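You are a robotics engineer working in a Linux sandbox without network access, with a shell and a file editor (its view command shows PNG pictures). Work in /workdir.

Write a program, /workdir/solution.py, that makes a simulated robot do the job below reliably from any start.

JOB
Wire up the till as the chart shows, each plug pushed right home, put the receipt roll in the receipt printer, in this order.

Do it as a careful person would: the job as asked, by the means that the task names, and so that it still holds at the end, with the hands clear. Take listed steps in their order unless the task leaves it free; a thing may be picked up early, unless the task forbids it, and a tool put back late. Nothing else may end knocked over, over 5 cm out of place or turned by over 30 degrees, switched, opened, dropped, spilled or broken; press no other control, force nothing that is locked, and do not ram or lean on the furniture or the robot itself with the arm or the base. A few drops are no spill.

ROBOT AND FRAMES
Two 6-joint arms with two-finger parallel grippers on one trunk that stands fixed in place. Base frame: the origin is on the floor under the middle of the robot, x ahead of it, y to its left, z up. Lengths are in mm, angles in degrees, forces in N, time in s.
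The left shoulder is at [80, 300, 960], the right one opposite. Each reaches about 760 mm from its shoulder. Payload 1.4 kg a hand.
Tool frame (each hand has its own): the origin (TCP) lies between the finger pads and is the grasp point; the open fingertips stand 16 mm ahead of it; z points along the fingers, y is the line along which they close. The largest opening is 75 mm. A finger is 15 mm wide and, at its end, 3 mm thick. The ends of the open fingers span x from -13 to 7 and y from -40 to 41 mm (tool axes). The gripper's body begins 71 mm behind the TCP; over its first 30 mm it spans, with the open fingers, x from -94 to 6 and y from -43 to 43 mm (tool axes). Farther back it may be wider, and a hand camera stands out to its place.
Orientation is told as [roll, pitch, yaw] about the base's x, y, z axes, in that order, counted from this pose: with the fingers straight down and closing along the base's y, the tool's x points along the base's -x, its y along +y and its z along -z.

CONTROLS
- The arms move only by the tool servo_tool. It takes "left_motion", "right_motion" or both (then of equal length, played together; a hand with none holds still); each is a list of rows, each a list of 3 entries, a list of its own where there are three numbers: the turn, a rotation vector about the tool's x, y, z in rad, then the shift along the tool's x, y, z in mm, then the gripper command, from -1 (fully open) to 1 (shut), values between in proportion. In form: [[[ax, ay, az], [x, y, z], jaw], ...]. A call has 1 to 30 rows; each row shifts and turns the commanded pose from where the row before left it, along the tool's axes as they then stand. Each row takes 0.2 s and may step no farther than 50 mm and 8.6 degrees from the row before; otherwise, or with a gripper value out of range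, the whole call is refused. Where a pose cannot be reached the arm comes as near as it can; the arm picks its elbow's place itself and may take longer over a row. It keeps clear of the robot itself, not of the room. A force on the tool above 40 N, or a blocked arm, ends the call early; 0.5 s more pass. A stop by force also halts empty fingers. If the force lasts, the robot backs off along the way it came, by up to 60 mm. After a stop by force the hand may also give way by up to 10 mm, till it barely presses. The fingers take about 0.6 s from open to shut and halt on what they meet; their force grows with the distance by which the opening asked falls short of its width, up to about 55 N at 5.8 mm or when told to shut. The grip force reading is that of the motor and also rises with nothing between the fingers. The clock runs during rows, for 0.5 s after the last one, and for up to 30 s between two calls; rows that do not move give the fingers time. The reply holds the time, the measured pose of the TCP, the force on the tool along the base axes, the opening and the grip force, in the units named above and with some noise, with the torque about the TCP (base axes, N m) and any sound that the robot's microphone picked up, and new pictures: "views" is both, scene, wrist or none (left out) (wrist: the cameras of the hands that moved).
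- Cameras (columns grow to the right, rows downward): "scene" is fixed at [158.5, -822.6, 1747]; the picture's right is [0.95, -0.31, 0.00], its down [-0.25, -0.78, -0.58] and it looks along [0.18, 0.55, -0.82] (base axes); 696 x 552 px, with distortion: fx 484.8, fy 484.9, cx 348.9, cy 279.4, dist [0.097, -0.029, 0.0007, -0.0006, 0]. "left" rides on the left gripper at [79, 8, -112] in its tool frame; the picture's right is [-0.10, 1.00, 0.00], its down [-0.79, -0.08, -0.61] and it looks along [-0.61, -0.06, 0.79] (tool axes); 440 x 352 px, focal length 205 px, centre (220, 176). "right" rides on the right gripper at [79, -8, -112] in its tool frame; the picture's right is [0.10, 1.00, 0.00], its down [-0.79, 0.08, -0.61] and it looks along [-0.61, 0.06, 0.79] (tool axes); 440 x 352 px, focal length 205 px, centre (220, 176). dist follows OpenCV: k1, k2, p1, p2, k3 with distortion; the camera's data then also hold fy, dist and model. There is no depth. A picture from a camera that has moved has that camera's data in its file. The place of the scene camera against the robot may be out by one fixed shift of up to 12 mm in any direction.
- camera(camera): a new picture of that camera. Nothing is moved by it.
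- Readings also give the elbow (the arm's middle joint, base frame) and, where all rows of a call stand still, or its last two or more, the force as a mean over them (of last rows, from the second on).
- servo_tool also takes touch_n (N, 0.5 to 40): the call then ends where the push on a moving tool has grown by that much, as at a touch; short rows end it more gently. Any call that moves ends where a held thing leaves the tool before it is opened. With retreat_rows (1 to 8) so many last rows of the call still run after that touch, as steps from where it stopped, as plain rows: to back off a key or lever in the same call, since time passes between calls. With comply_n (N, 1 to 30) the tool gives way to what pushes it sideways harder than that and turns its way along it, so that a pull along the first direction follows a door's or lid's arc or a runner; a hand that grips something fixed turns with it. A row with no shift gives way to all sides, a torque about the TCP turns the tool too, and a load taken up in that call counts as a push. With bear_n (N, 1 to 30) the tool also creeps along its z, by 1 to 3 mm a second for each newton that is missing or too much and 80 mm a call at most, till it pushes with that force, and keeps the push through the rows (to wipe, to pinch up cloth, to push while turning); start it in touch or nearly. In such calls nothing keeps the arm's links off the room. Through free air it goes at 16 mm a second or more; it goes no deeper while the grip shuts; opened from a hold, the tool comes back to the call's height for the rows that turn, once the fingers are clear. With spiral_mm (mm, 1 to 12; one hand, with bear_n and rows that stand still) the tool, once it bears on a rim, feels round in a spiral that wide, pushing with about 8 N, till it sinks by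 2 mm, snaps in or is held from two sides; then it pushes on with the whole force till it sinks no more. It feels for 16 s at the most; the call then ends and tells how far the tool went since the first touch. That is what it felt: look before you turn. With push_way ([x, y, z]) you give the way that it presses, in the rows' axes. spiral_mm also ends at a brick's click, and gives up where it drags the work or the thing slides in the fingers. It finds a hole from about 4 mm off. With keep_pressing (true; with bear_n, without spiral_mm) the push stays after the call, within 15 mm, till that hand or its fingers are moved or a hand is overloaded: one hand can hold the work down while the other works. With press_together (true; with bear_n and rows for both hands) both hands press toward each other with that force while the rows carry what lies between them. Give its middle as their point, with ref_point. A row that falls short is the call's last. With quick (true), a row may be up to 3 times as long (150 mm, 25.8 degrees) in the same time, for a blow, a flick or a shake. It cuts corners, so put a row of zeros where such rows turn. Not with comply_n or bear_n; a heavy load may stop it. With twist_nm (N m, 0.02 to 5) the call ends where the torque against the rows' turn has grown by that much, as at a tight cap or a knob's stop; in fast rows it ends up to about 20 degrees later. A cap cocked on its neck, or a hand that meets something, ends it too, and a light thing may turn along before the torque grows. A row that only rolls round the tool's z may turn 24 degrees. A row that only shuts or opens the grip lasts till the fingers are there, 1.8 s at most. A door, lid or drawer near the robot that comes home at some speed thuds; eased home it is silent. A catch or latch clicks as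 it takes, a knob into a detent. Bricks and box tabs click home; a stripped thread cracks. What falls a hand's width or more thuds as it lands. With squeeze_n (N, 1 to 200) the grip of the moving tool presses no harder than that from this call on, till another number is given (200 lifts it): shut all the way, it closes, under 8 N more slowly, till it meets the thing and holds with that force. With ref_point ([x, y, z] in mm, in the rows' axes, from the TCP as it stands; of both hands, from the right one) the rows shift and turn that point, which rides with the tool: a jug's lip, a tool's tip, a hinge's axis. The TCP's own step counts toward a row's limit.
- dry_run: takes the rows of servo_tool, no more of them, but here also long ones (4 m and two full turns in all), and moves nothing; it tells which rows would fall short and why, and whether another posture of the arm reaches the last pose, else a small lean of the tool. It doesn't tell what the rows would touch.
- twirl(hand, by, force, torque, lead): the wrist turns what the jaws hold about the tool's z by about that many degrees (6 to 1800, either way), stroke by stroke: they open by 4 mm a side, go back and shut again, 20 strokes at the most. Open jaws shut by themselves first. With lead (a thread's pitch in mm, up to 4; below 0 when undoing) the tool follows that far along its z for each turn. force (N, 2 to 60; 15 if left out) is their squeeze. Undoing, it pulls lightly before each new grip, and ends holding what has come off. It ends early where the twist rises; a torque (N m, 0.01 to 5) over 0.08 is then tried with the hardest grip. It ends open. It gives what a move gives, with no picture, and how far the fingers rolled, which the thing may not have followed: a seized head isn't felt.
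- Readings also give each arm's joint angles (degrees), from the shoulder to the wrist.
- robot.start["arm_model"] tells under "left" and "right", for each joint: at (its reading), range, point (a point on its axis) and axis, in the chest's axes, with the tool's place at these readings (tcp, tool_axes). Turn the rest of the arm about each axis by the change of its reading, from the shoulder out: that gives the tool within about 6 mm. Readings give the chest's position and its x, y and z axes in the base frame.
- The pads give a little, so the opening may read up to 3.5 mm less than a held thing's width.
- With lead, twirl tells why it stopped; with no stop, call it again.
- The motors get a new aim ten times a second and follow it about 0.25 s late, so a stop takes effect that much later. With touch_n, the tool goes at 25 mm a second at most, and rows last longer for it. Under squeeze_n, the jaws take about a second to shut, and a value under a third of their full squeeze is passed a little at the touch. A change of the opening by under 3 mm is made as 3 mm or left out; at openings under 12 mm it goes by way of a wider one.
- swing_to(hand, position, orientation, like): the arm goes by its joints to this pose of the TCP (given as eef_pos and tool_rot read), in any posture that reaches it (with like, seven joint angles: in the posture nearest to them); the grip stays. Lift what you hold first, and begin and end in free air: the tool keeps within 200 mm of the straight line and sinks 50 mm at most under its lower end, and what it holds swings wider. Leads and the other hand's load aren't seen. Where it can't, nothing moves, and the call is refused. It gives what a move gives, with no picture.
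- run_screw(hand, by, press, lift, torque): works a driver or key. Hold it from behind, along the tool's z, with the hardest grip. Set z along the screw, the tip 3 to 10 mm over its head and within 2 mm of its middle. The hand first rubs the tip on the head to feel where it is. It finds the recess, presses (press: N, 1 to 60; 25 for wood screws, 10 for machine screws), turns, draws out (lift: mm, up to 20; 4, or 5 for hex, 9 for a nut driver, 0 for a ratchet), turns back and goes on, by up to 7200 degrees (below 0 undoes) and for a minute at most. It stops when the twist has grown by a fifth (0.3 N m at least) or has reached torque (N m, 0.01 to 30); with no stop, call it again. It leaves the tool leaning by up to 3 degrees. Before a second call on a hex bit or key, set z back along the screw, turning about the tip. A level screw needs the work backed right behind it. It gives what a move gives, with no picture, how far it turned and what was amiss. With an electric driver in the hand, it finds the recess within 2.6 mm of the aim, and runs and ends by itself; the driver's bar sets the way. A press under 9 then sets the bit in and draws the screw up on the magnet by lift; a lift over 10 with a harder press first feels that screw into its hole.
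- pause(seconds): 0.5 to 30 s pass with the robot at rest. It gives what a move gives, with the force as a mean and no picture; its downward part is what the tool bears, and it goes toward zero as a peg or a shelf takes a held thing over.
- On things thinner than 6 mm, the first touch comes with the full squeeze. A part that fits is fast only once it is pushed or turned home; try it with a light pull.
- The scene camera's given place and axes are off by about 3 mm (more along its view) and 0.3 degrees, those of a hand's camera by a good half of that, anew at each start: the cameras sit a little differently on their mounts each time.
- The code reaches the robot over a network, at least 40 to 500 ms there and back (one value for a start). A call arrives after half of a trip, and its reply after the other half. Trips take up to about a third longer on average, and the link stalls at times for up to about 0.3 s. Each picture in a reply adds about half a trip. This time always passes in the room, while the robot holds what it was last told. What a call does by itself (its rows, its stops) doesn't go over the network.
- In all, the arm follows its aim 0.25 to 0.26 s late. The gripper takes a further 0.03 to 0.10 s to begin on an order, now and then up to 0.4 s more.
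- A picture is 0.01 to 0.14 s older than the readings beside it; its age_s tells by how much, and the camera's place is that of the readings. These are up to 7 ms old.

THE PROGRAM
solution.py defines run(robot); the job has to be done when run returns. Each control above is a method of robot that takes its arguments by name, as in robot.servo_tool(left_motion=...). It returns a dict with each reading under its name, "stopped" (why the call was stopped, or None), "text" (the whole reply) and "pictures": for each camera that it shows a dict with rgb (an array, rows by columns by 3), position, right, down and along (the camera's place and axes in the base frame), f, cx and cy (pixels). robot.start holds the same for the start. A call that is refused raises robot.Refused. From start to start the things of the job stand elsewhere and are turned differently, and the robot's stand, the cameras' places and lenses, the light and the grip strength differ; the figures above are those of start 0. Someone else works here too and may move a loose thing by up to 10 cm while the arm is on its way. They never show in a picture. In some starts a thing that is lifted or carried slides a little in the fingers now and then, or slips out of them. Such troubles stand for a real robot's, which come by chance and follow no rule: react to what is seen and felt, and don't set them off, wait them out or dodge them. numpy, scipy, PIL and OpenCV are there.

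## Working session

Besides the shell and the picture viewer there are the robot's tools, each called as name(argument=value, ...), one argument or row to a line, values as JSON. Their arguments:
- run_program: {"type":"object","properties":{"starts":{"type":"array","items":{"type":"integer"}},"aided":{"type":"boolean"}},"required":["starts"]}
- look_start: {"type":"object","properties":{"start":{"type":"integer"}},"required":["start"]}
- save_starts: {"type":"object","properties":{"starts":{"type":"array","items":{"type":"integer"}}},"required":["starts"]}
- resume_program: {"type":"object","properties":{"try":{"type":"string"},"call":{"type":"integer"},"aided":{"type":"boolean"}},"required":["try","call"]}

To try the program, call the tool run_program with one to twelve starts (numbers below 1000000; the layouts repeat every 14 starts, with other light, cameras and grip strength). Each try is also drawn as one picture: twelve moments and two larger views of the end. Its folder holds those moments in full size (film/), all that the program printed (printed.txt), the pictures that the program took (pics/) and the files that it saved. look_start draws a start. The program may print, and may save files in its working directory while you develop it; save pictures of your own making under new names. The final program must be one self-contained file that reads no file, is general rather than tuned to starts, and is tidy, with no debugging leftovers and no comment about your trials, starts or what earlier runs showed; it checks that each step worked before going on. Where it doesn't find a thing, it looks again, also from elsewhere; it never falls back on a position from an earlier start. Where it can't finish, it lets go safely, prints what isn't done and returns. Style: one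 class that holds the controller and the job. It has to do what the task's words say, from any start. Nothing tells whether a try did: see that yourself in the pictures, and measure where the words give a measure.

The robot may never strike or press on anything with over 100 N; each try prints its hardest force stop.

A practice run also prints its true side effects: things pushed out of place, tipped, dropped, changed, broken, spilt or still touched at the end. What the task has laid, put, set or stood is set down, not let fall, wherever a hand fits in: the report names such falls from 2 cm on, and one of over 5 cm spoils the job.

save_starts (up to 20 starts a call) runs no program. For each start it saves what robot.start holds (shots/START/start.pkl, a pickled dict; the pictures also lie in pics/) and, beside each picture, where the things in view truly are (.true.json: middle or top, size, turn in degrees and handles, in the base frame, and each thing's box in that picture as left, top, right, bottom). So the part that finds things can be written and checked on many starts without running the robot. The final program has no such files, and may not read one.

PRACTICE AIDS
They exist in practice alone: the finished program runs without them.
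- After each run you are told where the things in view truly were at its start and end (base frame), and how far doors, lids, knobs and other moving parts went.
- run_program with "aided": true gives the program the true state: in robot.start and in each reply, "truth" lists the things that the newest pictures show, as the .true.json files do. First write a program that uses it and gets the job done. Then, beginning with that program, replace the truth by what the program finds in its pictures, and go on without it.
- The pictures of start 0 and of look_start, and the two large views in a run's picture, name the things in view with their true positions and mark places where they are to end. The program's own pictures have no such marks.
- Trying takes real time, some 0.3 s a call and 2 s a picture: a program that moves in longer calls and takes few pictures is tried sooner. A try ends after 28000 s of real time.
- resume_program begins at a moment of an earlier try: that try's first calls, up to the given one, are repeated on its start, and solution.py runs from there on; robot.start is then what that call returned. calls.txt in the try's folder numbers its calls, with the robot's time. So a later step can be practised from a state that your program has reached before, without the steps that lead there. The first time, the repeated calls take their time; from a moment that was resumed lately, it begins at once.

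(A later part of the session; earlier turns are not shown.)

View /workdir/pics/m0.png

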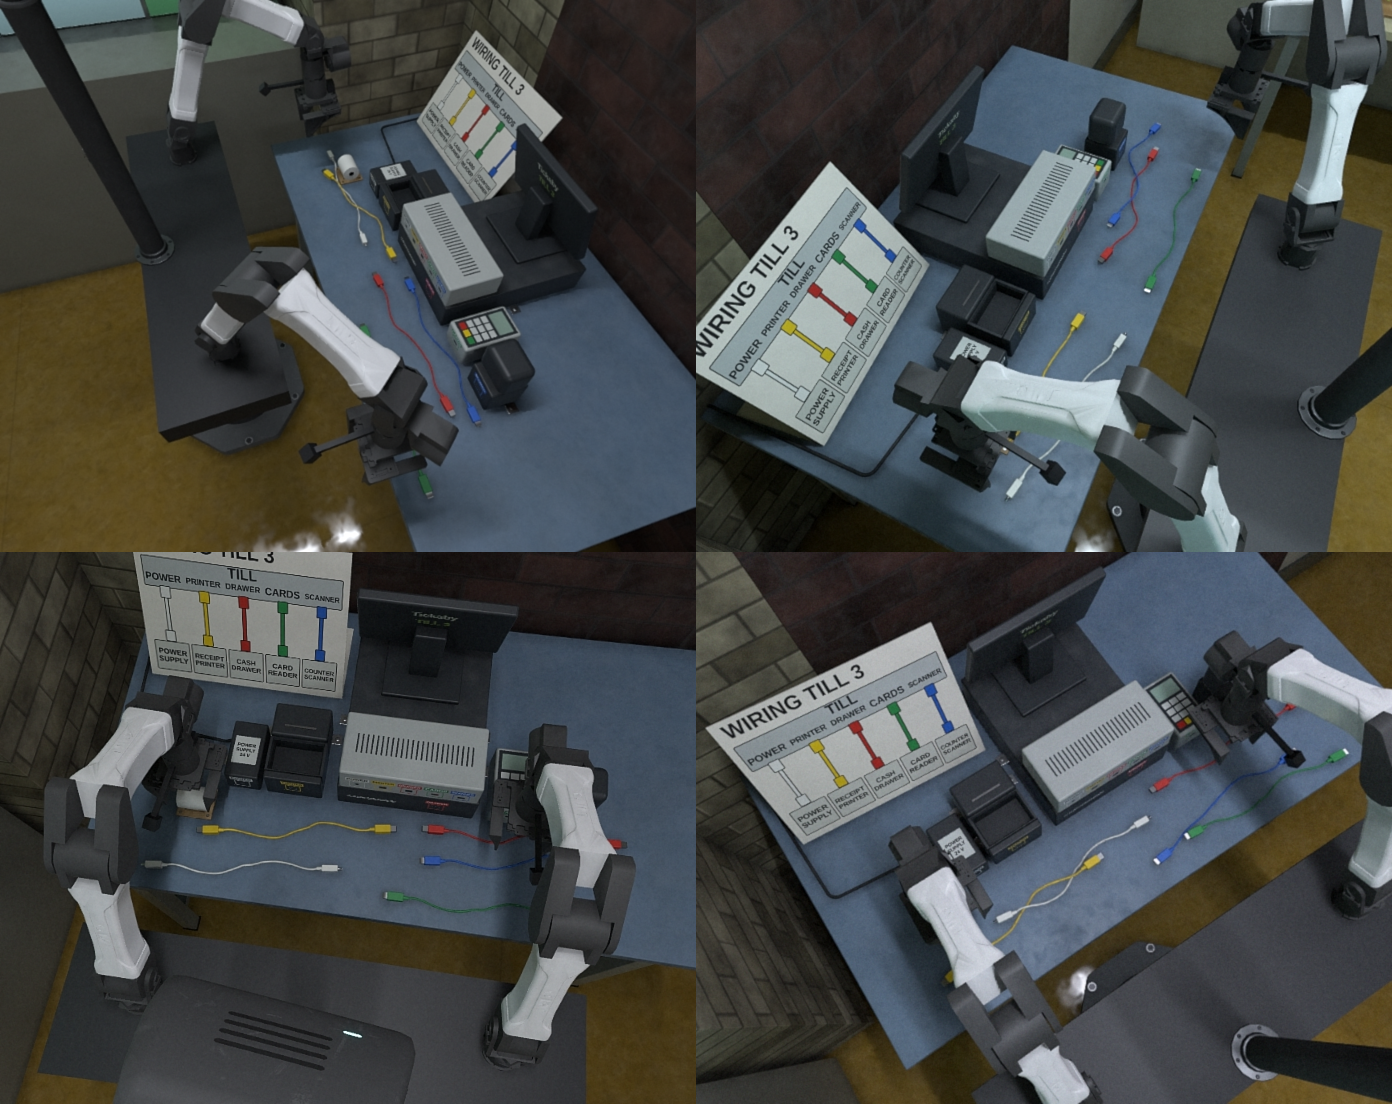

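View /workdir/pics/m4.png

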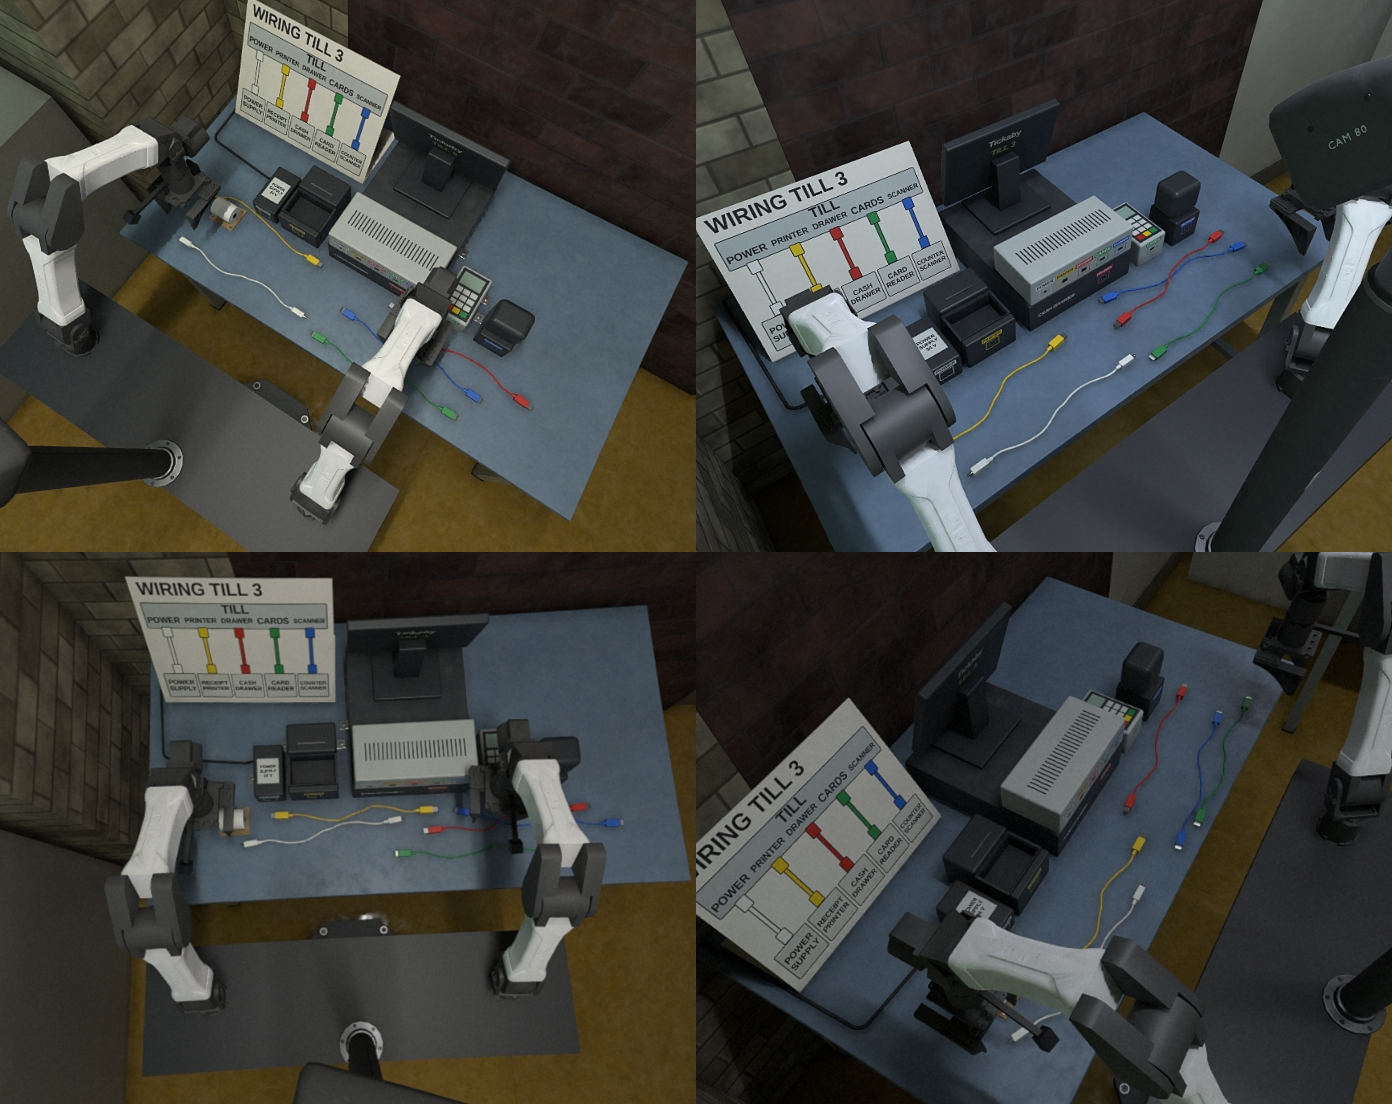

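View /workdir/pics/m8.png

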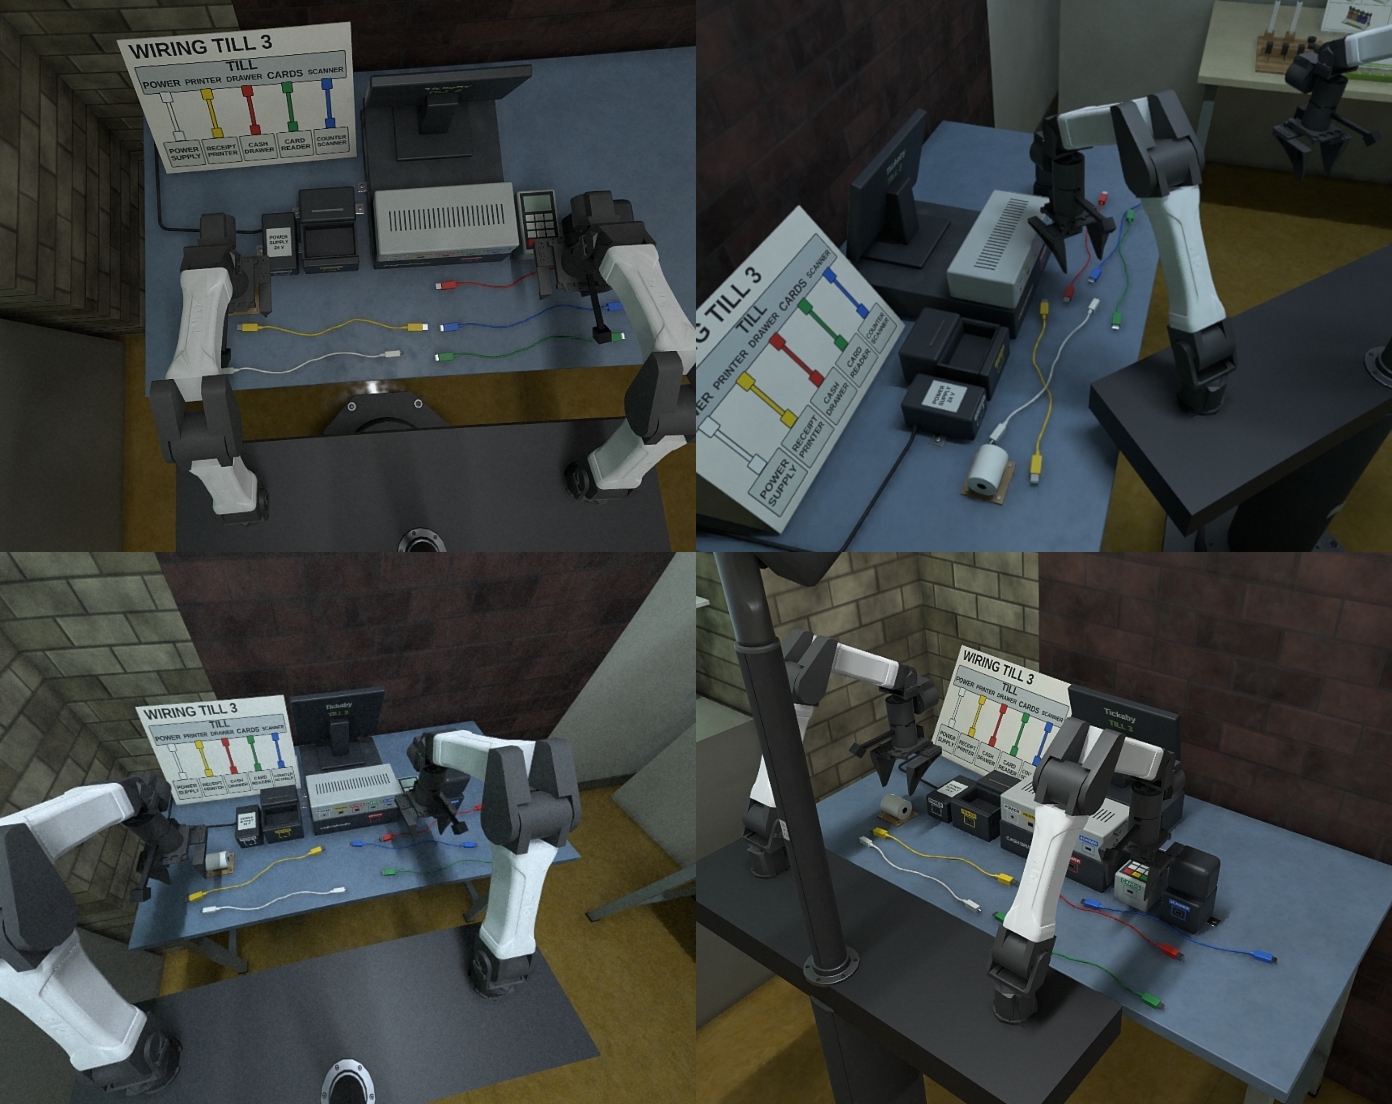

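View /workdir/pics/m12.png

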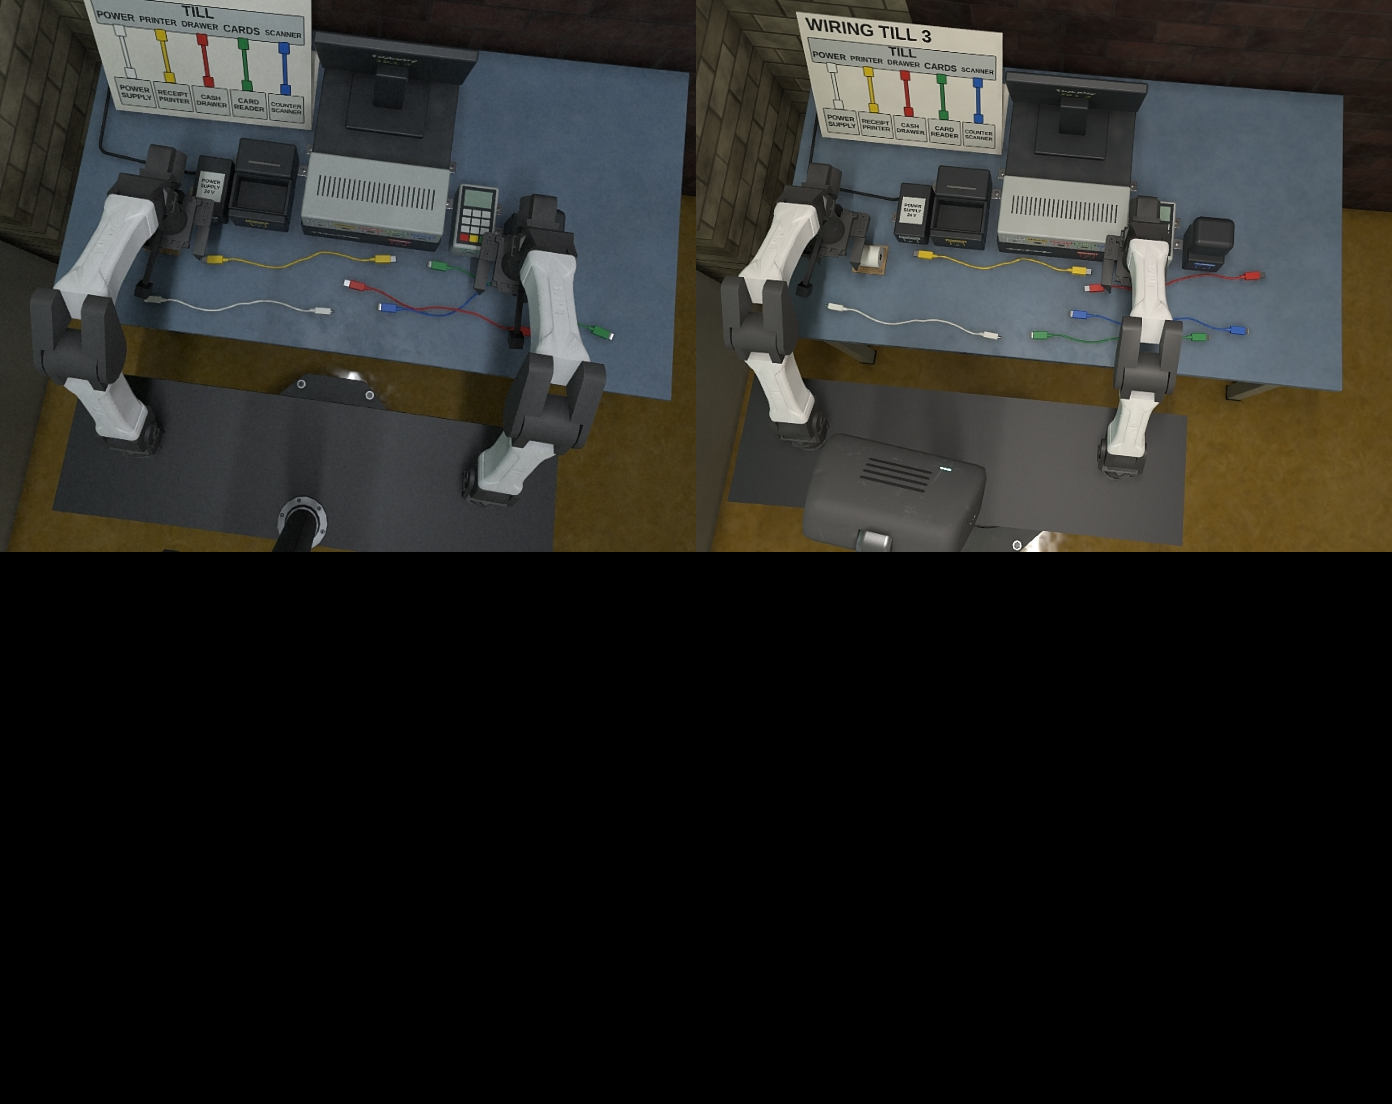

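```bash
cd /workdir; python3 -c "
import json,pickle
for i in range(14):
    d=pickle.load(open(f'shots/{i}/start.pkl','rb'))
    print(i,d['left_eef_pos'],d['right_eef_pos'],d['chest position'],d['scene']['position'] if 'scene' in d else d['pictures']['scene']['position'], list(d.keys())[-5:])
    T={}
    for c in ['scene','left','right']:
        for t in json.load(open(f'shots/{i}/pics/000_{c}.true.json'))['things']:
            T[(t['name'],tuple(t['centre']))]=t
    for k,t in sorted(T.items()):
        if 'lead' not in k[0]: print('   ',k[0],t['centre'],t.get('size'),t.get('yaw'),t.get('tilt'),t.get('foot_top_z'))
"
```

```text
0 [397.9, 300.6, 888.6] [250.0, -599.8, 880.0] [0.1, 0.1, 960.0] [ 158.5 -822.6 1747. ] ['right_elbow', 'chest position', 'chest axes', 'pictures', 'arm_model']
    blue plug [521.0, -555.0, 745.0] [17.0, 11.0, 51.0] 180.0 90 [740.0, 751.0]
    blue plug [521.0, -208.0, 745.0] [17.0, 11.0, 51.0] 0.0 90 [740.0, 751.0]
    green plug [369.0, -649.0, 745.0] [17.0, 11.0, 51.0] 180.0 90 [740.0, 751.0]
    green plug [369.0, -302.0, 745.0] [17.0, 11.0, 51.0] 0.0 90 [740.0, 751.0]
    receipt roll [500.0, 225.0, 769.0] [47.0, 47.0, 57.0] 0.0 90 [745.0, 792.0]
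    red plug [449.0, -171.0, 747.0] [16.0, 14.0, 55.0] 4.0 90 [740.0, 754.0]
    red plug [476.0, -521.0, 747.0] [16.0, 14.0, 55.0] -176.0 90 [740.0, 754.0]
    white plug [459.0, -31.0, 746.0] [13.0, 13.0, 52.0] 177.0 90 [740.0, 753.0]
    white plug [472.0, 316.0, 747.0] [13.0, 13.0, 52.0] 1.0 87 [739.0, 755.0]
    yellow plug [442.0, 237.0, 748.0] [16.0, 14.0, 55.0] 21.0 87 [739.0, 756.0]
    yellow plug [512.0, -102.0, 747.0] [16.0, 14.0, 55.0] -178.0 90 [740.0, 754.0]
1 [397.2, 304.6, 890.8] [238.9, -605.6, 884.1] [0.1, -0.1, 960.1] [ 228.2  504.6 1758.6] ['right_elbow', 'chest position', 'chest axes', 'pictures', 'arm_model']
    blue plug [438.0, -330.0, 746.0] [17.0, 11.0, 51.0] -8.0 89 [740.0, 751.0]
    blue plug [454.0, -661.0, 745.0] [17.0, 11.0, 51.0] 167.0 90 [740.0, 751.0]
    green plug [303.0, -197.0, 745.0] [17.0, 11.0, 51.0] 1.0 90 [740.0, 751.0]
    green plug [307.0, -544.0, 745.0] [17.0, 11.0, 51.0] -179.0 90 [740.0, 751.0]
    receipt roll [450.0, 225.0, 769.0] [47.0, 47.0, 57.0] 0.0 90 [745.0, 792.0]
    red plug [417.0, -226.0, 747.0] [16.0, 14.0, 55.0] -11.0 90 [740.0, 754.0]
    red plug [426.0, -567.0, 747.0] [16.0, 14.0, 55.0] 177.0 90 [740.0, 754.0]
    white plug [312.0, -35.0, 746.0] [13.0, 13.0, 52.0] 169.0 90 [740.0, 753.0]
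    white plug [377.0, 306.0, 746.0] [13.0, 13.0, 52.0] -11.0 90 [740.0, 753.0]
    yellow plug [408.0, -43.0, 747.0] [16.0, 14.0, 55.0] 173.0 90 [740.0, 754.0]
    yellow plug [450.0, 305.0, 747.0] [16.0, 14.0, 55.0] -7.0 90 [740.0, 754.0]
2 [396.5, 301.3, 882.4] [396.4, -304.8, 882.8] [-0.1, -0.0, 960.2] [  19.1  -47.5 1958.3] ['right_elbow', 'chest position', 'chest axes', 'pictures', 'arm_model']
    blue plug [393.0, -168.0, 745.0] [17.0, 11.0, 51.0] 7.0 90 [740.0, 751.0]
    blue plug [437.0, -512.0, 745.0] [17.0, 11.0, 51.0] -173.0 90 [740.0, 751.0]
    green plug [310.0, -103.0, 745.0] [17.0, 11.0, 51.0] 1.0 90 [740.0, 751.0]
    green plug [316.0, -450.0, 745.0] [17.0, 11.0, 51.0] -179.0 90 [740.0, 751.0]
    receipt roll [450.0, 325.0, 769.0] [47.0, 47.0, 57.0] 0.0 90 [745.0, 792.0]
    red plug [459.0, -167.0, 747.0] [16.0, 14.0, 55.0] 3.0 90 [740.0, 754.0]
    red plug [479.0, -517.0, 747.0] [16.0, 14.0, 55.0] -177.0 90 [740.0, 754.0]
    white plug [307.0, 378.0, 746.0] [13.0, 13.0, 52.0] 7.0 90 [740.0, 753.0]
    white plug [347.0, 33.0, 746.0] [13.0, 13.0, 52.0] -173.0 90 [740.0, 753.0]
    yellow plug [393.0, 285.0, 747.0] [16.0, 14.0, 55.0] 8.0 90 [740.0, 754.0]
    yellow plug [445.0, -62.0, 747.0] [16.0, 14.0, 55.0] -171.0 90 [740.0, 754.0]
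3 [398.5, 302.6, 882.8] [397.0, -305.9, 882.6] [0.1, 0.0, 960.0] [ 186.3  262.4 1966.7] ['right_elbow', 'chest position', 'chest axes', 'pictures', 'arm_model']
    blue plug [320.0, -110.0, 745.0] [17.0, 11.0, 51.0] 5.0 90 [740.0, 751.0]
    blue plug [350.0, -455.0, 745.0] [17.0, 11.0, 51.0] -175.0 90 [740.0, 751.0]
    green plug [294.0, -539.0, 745.0] [17.0, 11.0, 51.0] 175.0 90 [740.0, 751.0]
    green plug [325.0, -194.0, 745.0] [17.0, 11.0, 51.0] -5.0 90 [740.0, 751.0]
    receipt roll [450.0, 325.0, 769.0] [47.0, 47.0, 57.0] 0.0 90 [745.0, 792.0]
    red plug [439.0, -546.0, 747.0] [16.0, 14.0, 55.0] 179.0 90 [740.0, 754.0]
    red plug [447.0, -195.0, 747.0] [16.0, 14.0, 55.0] -1.0 90 [740.0, 754.0]
    white plug [395.0, 229.0, 747.0] [13.0, 13.0, 52.0] -9.0 88 [740.0, 754.0]
    white plug [404.0, -112.0, 746.0] [13.0, 13.0, 52.0] 177.0 90 [740.0, 753.0]
    yellow plug [357.0, 371.0, 747.0] [16.0, 14.0, 55.0] 10.0 90 [740.0, 754.0]
    yellow plug [390.0, 20.0, 748.0] [16.0, 14.0, 55.0] -179.0 88 [740.0, 755.0]
4 [397.6, 297.3, 882.4] [397.5, -300.1, 882.9] [-0.0, 0.1, 960.0] [ 157.  -313.4 1971.9] ['right_elbow', 'chest position', 'chest axes', 'pictures', 'arm_model']
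    blue plug [430.0, -487.0, 745.0] [17.0, 11.0, 51.0] 178.0 90 [740.0, 751.0]
    blue plug [440.0, -140.0, 745.0] [17.0, 11.0, 51.0] -2.0 90 [740.0, 751.0]
    green plug [352.0, -110.0, 745.0] [17.0, 11.0, 51.0] 2.0 90 [740.0, 751.0]
    green plug [364.0, -457.0, 745.0] [17.0, 11.0, 51.0] -178.0 90 [740.0, 751.0]
    receipt roll [500.0, 275.0, 769.0] [47.0, 47.0, 57.0] 0.0 90 [745.0, 792.0]
    red plug [478.0, -586.0, 747.0] [16.0, 14.0, 55.0] 174.0 90 [740.0, 754.0]
    red plug [512.0, -237.0, 747.0] [16.0, 14.0, 55.0] -6.0 90 [740.0, 754.0]
    white plug [376.0, -31.0, 746.0] [13.0, 13.0, 52.0] 179.0 90 [740.0, 753.0]
    white plug [380.0, 317.0, 746.0] [13.0, 13.0, 52.0] -1.0 90 [740.0, 753.0]
    yellow plug [511.0, 13.0, 747.0] [16.0, 14.0, 55.0] 178.0 90 [740.0, 754.0]
    yellow plug [523.0, 363.0, 747.0] [16.0, 14.0, 55.0] -2.0 90 [740.0, 754.0]
5 [397.4, 301.1, 883.3] [240.7, -606.4, 882.8] [-0.1, 0.0, 960.1] [-118.9  372.2 1715.6] ['right_elbow', 'chest position', 'chest axes', 'pictures', 'arm_model']
    blue plug [401.0, -594.0, 745.0] [17.0, 11.0, 51.0] 169.0 90 [740.0, 751.0]
    blue plug [464.0, -253.0, 745.0] [17.0, 11.0, 51.0] -10.0 90 [740.0, 751.0]
    green plug [296.0, -236.0, 745.0] [17.0, 11.0, 51.0] 4.0 90 [740.0, 751.0]
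    green plug [322.0, -582.0, 745.0] [17.0, 11.0, 51.0] -176.0 90 [740.0, 751.0]
    receipt roll [450.0, 225.0, 769.0] [47.0, 47.0, 57.0] 0.0 90 [745.0, 792.0]
    red plug [400.0, -234.0, 747.0] [16.0, 14.0, 55.0] 9.0 90 [740.0, 754.0]
    red plug [454.0, -580.0, 747.0] [16.0, 14.0, 55.0] -174.0 90 [740.0, 754.0]
    white plug [311.0, 181.0, 746.0] [13.0, 13.0, 52.0] 1.0 90 [740.0, 753.0]
    white plug [318.0, -167.0, 746.0] [13.0, 13.0, 52.0] -179.0 90 [740.0, 753.0]
    yellow plug [379.0, 259.0, 747.0] [16.0, 14.0, 55.0] 10.0 90 [740.0, 754.0]
    yellow plug [438.0, -87.0, 747.0] [16.0, 14.0, 55.0] -170.0 90 [740.0, 754.0]
6 [397.3, 300.0, 882.8] [396.3, -305.9, 882.5] [0.1, -0.1, 959.9] [ 170.8   12.3 2020.3] ['right_elbow', 'chest position', 'chest axes', 'pictures', 'arm_model']
    blue plug [403.0, -620.0, 745.0] [17.0, 11.0, 51.0] 180.0 90 [740.0, 751.0]
    blue plug [447.0, -276.0, 746.0] [17.0, 11.0, 51.0] -12.0 90 [740.0, 751.0]
    green plug [347.0, -474.0, 745.0] [17.0, 11.0, 51.0] 179.0 90 [740.0, 751.0]
    green plug [353.0, -127.0, 745.0] [17.0, 11.0, 51.0] -1.0 90 [740.0, 751.0]
    receipt roll [450.0, 275.0, 769.0] [47.0, 47.0, 57.0] 0.0 90 [745.0, 792.0]
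    red plug [406.0, -202.0, 747.0] [16.0, 14.0, 55.0] 5.0 90 [740.0, 754.0]
    red plug [444.0, -548.0, 747.0] [16.0, 14.0, 55.0] -175.0 90 [740.0, 754.0]
    white plug [394.0, 236.0, 746.0] [13.0, 13.0, 52.0] 7.0 90 [740.0, 753.0]
    white plug [434.0, -109.0, 746.0] [13.0, 13.0, 52.0] -173.0 90 [740.0, 753.0]
    yellow plug [456.0, -188.0, 747.0] [16.0, 14.0, 55.0] 180.0 90 [740.0, 754.0]
    yellow plug [459.0, 163.0, 747.0] [16.0, 14.0, 55.0] -1.0 90 [740.0, 754.0]
7 [396.9, 300.5, 883.1] [240.2, -607.0, 883.4] [-0.2, -0.0, 960.0] [ 212.   487.3 1797.1] ['right_elbow', 'chest position', 'chest axes', 'pictures', 'arm_model']
    blue plug [301.0, -220.0, 745.0] [17.0, 11.0, 51.0] 10.0 90 [740.0, 751.0]
    blue plug [358.0, -562.0, 745.0] [17.0, 11.0, 51.0] -170.0 90 [740.0, 751.0]
    green plug [288.0, -291.0, 745.0] [17.0, 11.0, 51.0] 5.0 90 [740.0, 751.0]
    green plug [318.0, -637.0, 745.0] [17.0, 11.0, 51.0] -175.0 90 [740.0, 751.0]
    receipt roll [450.0, 225.0, 769.0] [47.0, 47.0, 57.0] 0.0 90 [745.0, 792.0]
    red plug [428.0, -249.0, 747.0] [16.0, 14.0, 55.0] 6.0 90 [740.0, 754.0]
    red plug [462.0, -598.0, 747.0] [16.0, 14.0, 55.0] -174.0 90 [740.0, 754.0]
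    white plug [322.0, -65.0, 746.0] [13.0, 13.0, 52.0] -180.0 90 [740.0, 753.0]
    white plug [382.0, 268.0, 746.0] [13.0, 13.0, 52.0] -26.0 90 [740.0, 753.0]
    yellow plug [368.0, -165.0, 747.0] [16.0, 14.0, 55.0] -180.0 90 [740.0, 754.0]
    yellow plug [397.0, 180.0, 747.0] [16.0, 14.0, 55.0] -15.0 90 [740.0, 754.0]
8 [397.5, 298.0, 883.0] [397.0, -305.4, 882.6] [-0.0, -0.1, 960.0] [ 243.8  110.2 1982. ] ['right_elbow', 'chest position', 'chest axes', 'pictures', 'arm_model']
    blue plug [360.0, -114.0, 745.0] [17.0, 11.0, 51.0] 4.0 90 [740.0, 751.0]
    blue plug [383.0, -460.0, 745.0] [17.0, 11.0, 51.0] -176.0 90 [740.0, 751.0]
    green plug [299.0, -97.0, 745.0] [17.0, 11.0, 51.0] 3.0 90 [740.0, 751.0]
    green plug [319.0, -444.0, 745.0] [17.0, 11.0, 51.0] -177.0 90 [740.0, 751.0]
    receipt roll [450.0, 325.0, 769.0] [47.0, 47.0, 57.0] 0.0 90 [745.0, 792.0]
    red plug [450.0, -116.0, 747.0] [16.0, 14.0, 55.0] 3.0 90 [740.0, 754.0]
    red plug [467.0, -466.0, 747.0] [16.0, 14.0, 55.0] -177.0 90 [740.0, 754.0]
    white plug [301.0, 362.0, 746.0] [13.0, 13.0, 52.0] 2.0 90 [740.0, 753.0]
    white plug [312.0, 15.0, 746.0] [13.0, 13.0, 52.0] -178.0 90 [740.0, 753.0]
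    yellow plug [365.0, -39.0, 747.0] [16.0, 14.0, 55.0] 176.0 90 [740.0, 754.0]
    yellow plug [388.0, 311.0, 747.0] [16.0, 14.0, 55.0] -4.0 90 [740.0, 754.0]
9 [396.9, 300.6, 882.8] [396.7, -300.5, 882.5] [-0.1, -0.1, 959.9] [-311.7  796.3 1628.7] ['right_elbow', 'chest position', 'chest axes', 'pictures', 'arm_model']
    blue plug [471.0, 214.0, 745.0] [17.0, 11.0, 51.0] 34.0 90 [740.0, 751.0]
    blue plug [664.0, -74.0, 745.0] [17.0, 11.0, 51.0] -146.0 90 [740.0, 751.0]
    green plug [339.0, 250.0, 745.0] [17.0, 11.0, 51.0] 50.0 90 [740.0, 751.0]
    green plug [605.0, 27.0, 745.0] [17.0, 11.0, 51.0] -130.0 90 [740.0, 751.0]
    receipt roll [159.0, 619.0, 769.0] [47.0, 47.0, 57.0] 45.0 90 [745.0, 792.0]
    red plug [447.0, 295.0, 747.0] [16.0, 14.0, 55.0] 45.0 90 [740.0, 754.0]
    red plug [694.0, 46.0, 747.0] [16.0, 14.0, 55.0] -135.0 90 [740.0, 754.0]
    white plug [222.0, 572.0, 746.0] [13.0, 13.0, 52.0] 30.0 90 [740.0, 753.0]
    white plug [393.0, 269.0, 746.0] [13.0, 13.0, 52.0] -146.0 90 [740.0, 753.0]
    yellow plug [136.0, 546.0, 747.0] [16.0, 14.0, 55.0] 55.0 90 [740.0, 754.0]
    yellow plug [433.0, 362.0, 747.0] [16.0, 14.0, 55.0] -122.0 90 [740.0, 754.0]
10 [397.7, 298.5, 882.4] [396.5, -305.3, 882.6] [0.1, 0.1, 960.0] [  30.8  -16.1 1485.1] ['chest position', 'chest axes', 'head pan, tilt', 'pictures', 'arm_model']
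    blue plug [411.0, -478.0, 745.0] [17.0, 11.0, 51.0] 168.0 90 [740.0, 751.0]
    blue plug [486.0, -140.0, 745.0] [17.0, 11.0, 51.0] -12.0 90 [740.0, 751.0]
    green plug [340.0, -557.0, 745.0] [17.0, 11.0, 51.0] 175.0 90 [740.0, 751.0]
    green plug [369.0, -211.0, 745.0] [17.0, 11.0, 51.0] -5.0 90 [740.0, 751.0]
    receipt roll [500.0, 275.0, 769.0] [47.0, 47.0, 57.0] 0.0 90 [745.0, 792.0]
    red plug [487.0, -238.0, 747.0] [16.0, 14.0, 55.0] 9.0 90 [740.0, 754.0]
    red plug [544.0, -584.0, 747.0] [16.0, 14.0, 55.0] -171.0 90 [740.0, 754.0]
    white plug [343.0, -53.0, 746.0] [13.0, 13.0, 52.0] 177.0 90 [740.0, 753.0]
    white plug [364.0, 293.0, 746.0] [13.0, 13.0, 52.0] -3.0 90 [740.0, 753.0]
    yellow plug [411.0, 333.0, 747.0] [16.0, 14.0, 55.0] 12.0 90 [740.0, 754.0]
    yellow plug [486.0, -9.0, 747.0] [16.0, 14.0, 55.0] -168.0 90 [740.0, 754.0]
11 [397.6, 301.1, 882.2] [396.8, -300.4, 882.5] [-0.1, -0.2, 960.0] [-544.6 -807.4 1736.9] ['right_elbow', 'chest position', 'chest axes', 'pictures', 'arm_model']
    blue plug [451.0, -194.0, 745.0] [17.0, 11.0, 51.0] 11.0 90 [740.0, 751.0]
    blue plug [516.0, -535.0, 745.0] [17.0, 11.0, 51.0] -169.0 90 [740.0, 751.0]
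    green plug [293.0, -420.0, 745.0] [17.0, 11.0, 51.0] 178.0 90 [740.0, 751.0]
    green plug [307.0, -73.0, 745.0] [17.0, 11.0, 51.0] -2.0 90 [740.0, 751.0]
    receipt roll [450.0, 375.0, 769.0] [47.0, 47.0, 57.0] 0.0 90 [745.0, 792.0]
    red plug [422.0, -391.0, 747.0] [16.0, 14.0, 55.0] 175.0 90 [740.0, 754.0]
    red plug [454.0, -41.0, 747.0] [16.0, 14.0, 55.0] -5.0 90 [740.0, 754.0]
    white plug [298.0, 2.0, 746.0] [13.0, 13.0, 52.0] 175.0 90 [740.0, 753.0]
    white plug [326.0, 349.0, 746.0] [13.0, 13.0, 52.0] -5.0 90 [740.0, 753.0]
    yellow plug [369.0, 349.0, 747.0] [16.0, 14.0, 55.0] 6.0 90 [740.0, 754.0]
    yellow plug [407.0, 0.0, 747.0] [16.0, 14.0, 55.0] -174.0 90 [740.0, 754.0]
12 [396.2, 299.9, 883.8] [397.3, -303.9, 882.4] [-0.1, -0.2, 960.0] [ 188.9  -60.8 2024.3] ['right_elbow', 'chest position', 'chest axes', 'pictures', 'arm_model']
    blue plug [365.0, -108.0, 745.0] [17.0, 11.0, 51.0] 2.0 90 [740.0, 751.0]
    blue plug [448.0, -428.0, 745.0] [17.0, 11.0, 51.0] -178.0 90 [740.0, 751.0]
    green plug [375.0, -535.0, 745.0] [17.0, 11.0, 51.0] 164.0 90 [740.0, 751.0]
    green plug [467.0, -200.0, 745.0] [17.0, 11.0, 51.0] -2.0 90 [740.0, 751.0]
    receipt roll [450.0, 375.0, 769.0] [47.0, 47.0, 57.0] 0.0 90 [745.0, 792.0]
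    red plug [356.0, -385.0, 747.0] [16.0, 14.0, 55.0] 176.0 90 [740.0, 754.0]
    red plug [402.0, -35.0, 747.0] [16.0, 14.0, 55.0] -6.0 90 [740.0, 754.0]
    white plug [318.0, 373.0, 746.0] [13.0, 13.0, 52.0] 4.0 90 [740.0, 753.0]
    white plug [340.0, 26.0, 746.0] [13.0, 13.0, 52.0] -176.0 90 [740.0, 753.0]
    yellow plug [416.0, 264.0, 747.0] [16.0, 14.0, 55.0] 8.0 90 [740.0, 754.0]
    yellow plug [465.0, -84.0, 747.0] [16.0, 14.0, 55.0] -172.0 90 [740.0, 754.0]
13 [397.8, 302.8, 883.8] [397.2, -299.1, 883.0] [-0.1, 0.0, 960.0] [  43.4 -156.4 2336.7] ['right_elbow', 'chest position', 'chest axes', 'pictures', 'arm_model']
    blue plug [368.0, -553.0, 745.0] [17.0, 11.0, 51.0] 180.0 90 [740.0, 751.0]
    blue plug [368.0, -207.0, 745.0] [17.0, 11.0, 51.0] 0.0 90 [740.0, 751.0]
    green plug [313.0, -124.0, 745.0] [17.0, 11.0, 51.0] 5.0 90 [740.0, 751.0]
    green plug [344.0, -469.0, 745.0] [17.0, 11.0, 51.0] -175.0 90 [740.0, 751.0]
    receipt roll [450.0, 275.0, 769.0] [47.0, 47.0, 57.0] 0.0 90 [745.0, 792.0]
    red plug [432.0, -237.0, 747.0] [16.0, 14.0, 55.0] 10.0 90 [740.0, 754.0]
    red plug [494.0, -582.0, 747.0] [16.0, 14.0, 55.0] -170.0 90 [740.0, 754.0]
    white plug [302.0, -15.0, 746.0] [13.0, 13.0, 52.0] 175.0 90 [740.0, 753.0]
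    white plug [332.0, 331.0, 746.0] [13.0, 13.0, 52.0] -5.0 90 [740.0, 753.0]
    yellow plug [468.0, -197.0, 747.0] [16.0, 14.0, 55.0] 180.0 90 [740.0, 754.0]
    yellow plug [470.0, 154.0, 747.0] [16.0, 14.0, 55.0] 0.0 90 [740.0, 754.0]
```

look_start(
  start=9,
)

```text
time: 0.0
left_eef_pos: [396.9, 300.6, 882.8]
left_tool_rot: [-0.7, -0.2, -0.5]
left_force: [0.3, 0.5, 0.2]
left_moment: [0.0, 0.0, 0.0]
left_width: 74.9
left_finger_force: 0.0
left_joint angles: [-0.3, 26.7, 0.0, 93.8, 59.4, 89.3, -0.8]
left_elbow: [198.9, 300.9, 1196.1]
right_eef_pos: [396.7, -300.5, 882.5]
right_tool_rot: [0.8, -0.2, 0.3]
right_force: [-0.7, -0.4, -0.1]
right_moment: [0.07, 0.0, -0.03]
right_width: 74.9
right_finger_force: 0.2
right_joint angles: [-0.4, 26.6, 0.0, 93.9, 59.2, 89.2, -0.7]
right_elbow: [198.0, -301.0, 1196.1]
chest position: [-0.1, -0.1, 959.9]
chest axes: [[1.0, 0.0, 0.0], [0.0, 1.0, 0.0], [0.0, 0.0, 1.0]]
pictures: runs/002_start9/pics/000_scene.png, runs/002_start9/pics/000_right.png, runs/002_start9/pics/000_left.png
```

```bash
cd /workdir; python3 -c "
import cv2,numpy as np
a=cv2.imread('shots/11/pics/000_scene.png')[200:420,150:600]
b=cv2.imread('shots/5/pics/000_scene.png')[170:390,150:600]
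cv2.imwrite('pics/z.png',np.vstack([cv2.resize(x,None,fx=3,fy=3,interpolation=cv2.INTER_CUBIC) for x in (a,b)]))
"; ls; ls pics
```

```text
pics
runs
shots
start0
m0.png
m12.png
m4.png
m8.png
z.png
```

View /workdir/pics/z.png

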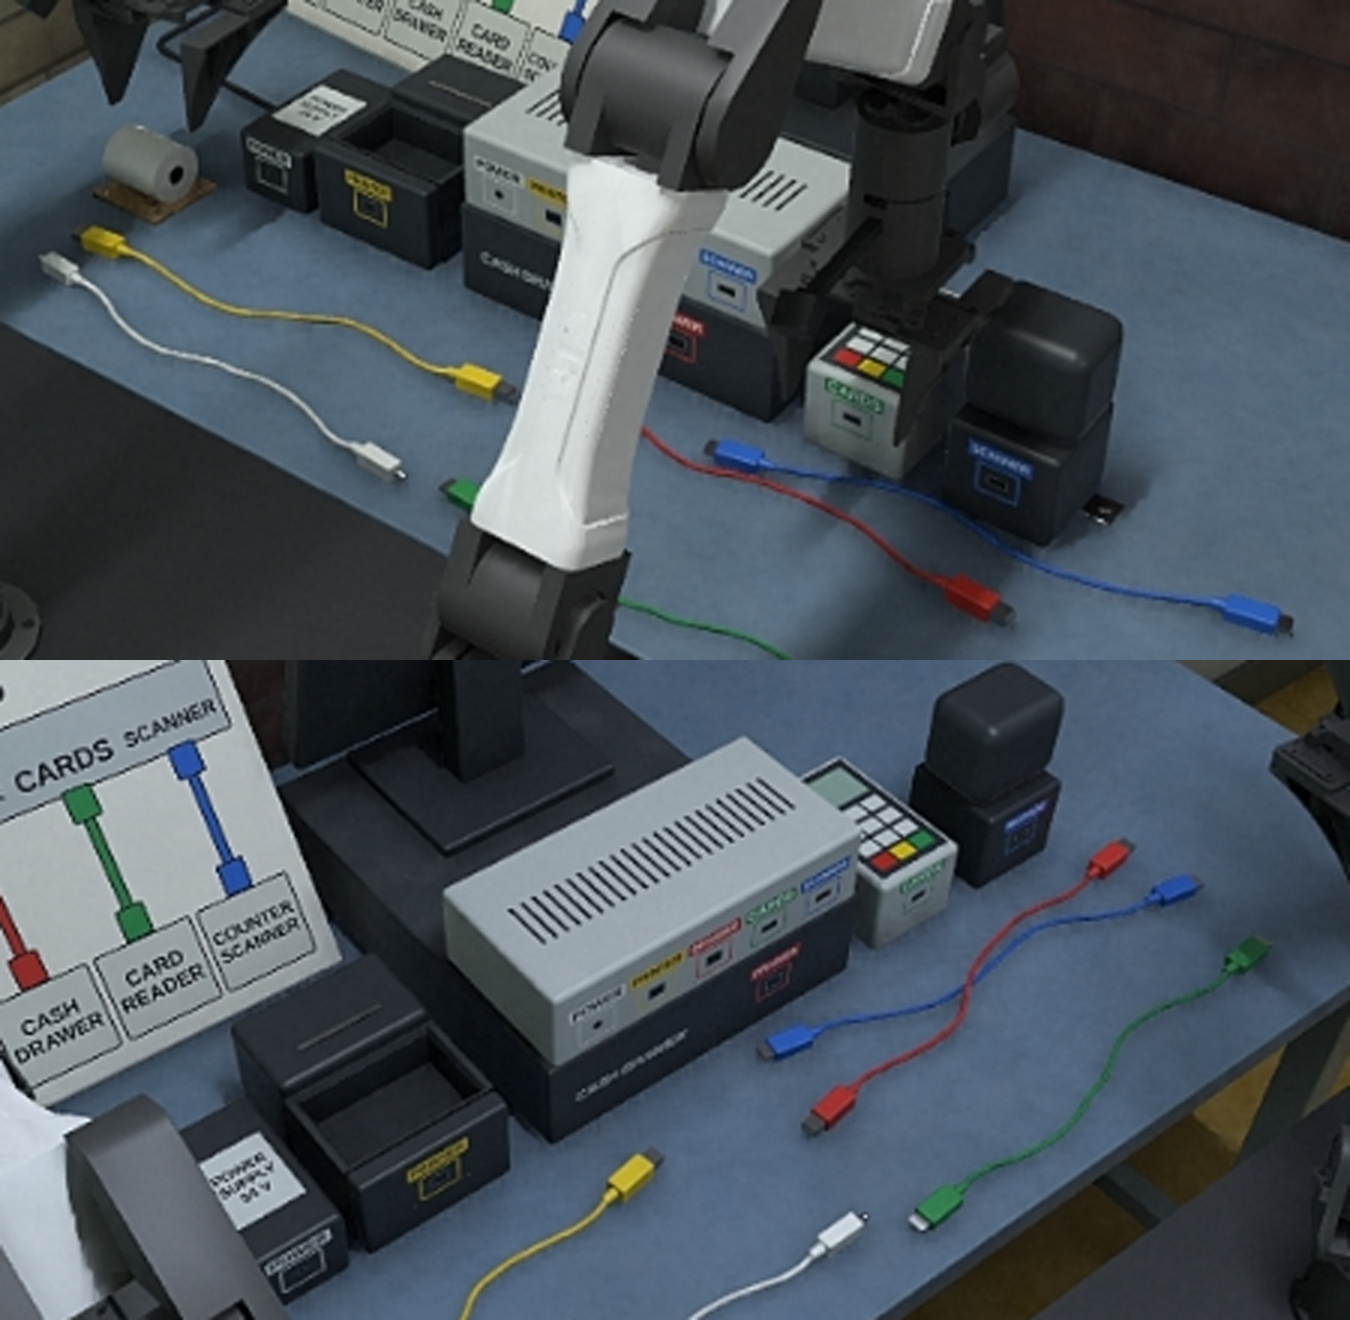

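```bash
mkdir -p /workdir/dev; cd /workdir; cat > dev/common.py <<'EOF'
import cv2, numpy as np, pickle, json
from scipy.spatial.transform import Rotation as Rot
def load(i): return pickle.load(open(f'/workdir/shots/{i}/start.pkl','rb'))
def proj(p,P):
    P=np.asarray(P,float); d=P-p['position']
    z=d@p['along']; x=d@p['right']/z; y=d@p['down']/z
    if 'dist' in p:
        k1,k2,p1,p2,k3=p['dist'][:5]; r=x*x+y*y; g=1+k1*r+k2*r*r+k3*r**3
        x,y=x*g+2*p1*x*y+p2*(r+2*x*x), y*g+p1*(r+2*y*y)+2*p2*x*y
    return np.stack([p['cx']+p['f']*x,p['cy']+p.get('fy',p['f'])*y],-1)
def ortho(p,z,xr=(200,900),yr=(-750,700),s=1.0):
    X,Y=np.meshgrid(np.arange(xr[1],xr[0],-s),np.arange(yr[1],yr[0],-s),indexing='ij')
    uv=proj(p,np.stack([X,Y,np.full_like(X,z)],-1).astype(float)).astype(np.float32)
    return cv2.remap(p['rgb'],uv[...,0],uv[...,1],cv2.INTER_CUBIC)
def save(n,im): cv2.imwrite(f'/workdir/pics/{n}.png',np.ascontiguousarray(im[...,::-1]) if im.ndim==3 else im)
def grid(ims,n):
    ims=list(ims)
    while len(ims)%n: ims.append(np.zeros_like(ims[0]))
    return np.vstack([np.hstack(ims[i:i+n]) for i in range(0,len(ims),n)])
EOF
cd dev; python3 -c "
from common import *
for i in range(14):
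    d=load(i)
    for c,p in d['pictures'].items(): print(i,c,p['rgb'].shape,p['f'],p.get('model'),p.get('dist'), end=' | ')
    print()
print(load(10)['text'][-200:])
"
```

```text
0 scene (552, 696, 3) 484.8 radial [ 0.097  -0.029   0.0007 -0.0006  0.    ] | 0 right (352, 440, 3) 205.0 None None | 0 left (352, 440, 3) 205.0 None None | 
1 scene (552, 696, 3) 557.0 radial [ 0.097  -0.029   0.0007 -0.0006  0.    ] | 1 right (352, 440, 3) 205.0 None None | 1 left (352, 440, 3) 205.0 None None | 
2 scene (552, 696, 3) 633.2 radial [ 0.097  -0.029   0.0007 -0.0006  0.    ] | 2 right (352, 440, 3) 205.0 None None | 2 left (352, 440, 3) 205.0 None None | 
3 scene (552, 696, 3) 614.7 radial [ 0.097  -0.029   0.0007 -0.0006  0.    ] | 3 right (352, 440, 3) 205.0 None None | 3 left (352, 440, 3) 205.0 None None | 
4 scene (552, 696, 3) 513.8 radial [ 0.097  -0.029   0.0007 -0.0006  0.    ] | 4 right (352, 440, 3) 205.0 None None | 4 left (352, 440, 3) 205.0 None None | 
5 scene (552, 696, 3) 587.7 radial [ 0.097  -0.029   0.0007 -0.0006  0.    ] | 5 right (352, 440, 3) 205.0 None None | 5 left (352, 440, 3) 205.0 None None | 
6 scene (552, 696, 3) 542.8 radial [ 0.097  -0.029   0.0007 -0.0006  0.    ] | 6 right (352, 440, 3) 205.0 None None | 6 left (352, 440, 3) 205.0 None None | 
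7 scene (552, 696, 3) 615.2 radial [ 0.097  -0.029   0.0007 -0.0006  0.    ] | 7 right (352, 440, 3) 205.0 None None | 7 left (352, 440, 3) 205.0 None None | 
8 scene (552, 696, 3) 584.3 radial [ 0.097  -0.029   0.0007 -0.0006  0.    ] | 8 right (352, 440, 3) 205.0 None None | 8 left (352, 440, 3) 205.0 None None | 
9 scene (552, 696, 3) 610.1 radial [ 0.097  -0.029   0.0007 -0.0006  0.    ] | 9 right (352, 440, 3) 205.0 None None | 9 left (352, 440, 3) 205.0 None None | 
10 scene (552, 696, 3) 275.9 radial [ 0.097  -0.029   0.0007 -0.0006  0.    ] | 10 right (352, 440, 3) 205.0 None None | 10 left (352, 440, 3) 205.0 None None | 
11 scene (552, 696, 3) 733.8 radial [ 0.097  -0.029   0.0007 -0.0006  0.    ] | 11 right (352, 440, 3) 205.0 None None | 11 left (352, 440, 3) 205.0 None None | 
12 scene (552, 696, 3) 626.5 radial [ 0.097  -0.029   0.0007 -0.0006  0.    ] | 12 right (352, 440, 3) 205.0 None None | 12 left (352, 440, 3) 205.0 None None | 
13 scene (552, 696, 3) 733.8 radial [ 0.097  -0.029   0.0007 -0.0006  0.    ] | 13 right (352, 440, 3) 205.0 None None | 13 left (352, 440, 3) 205.0 None None | 
 26.7, 0.0, 93.8, 59.4, 90.8, -0.8]
right_elbow: [199.0, -301.1, 1195.9]
chest position: [0.1, 0.1, 960.0]
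chest axes: [[1.0, 0.0, 0.0], [0.0, 1.0, 0.0], [0.0, 0.0, 1.0]]
head pan, tilt: [-11.8, 55.4]
```

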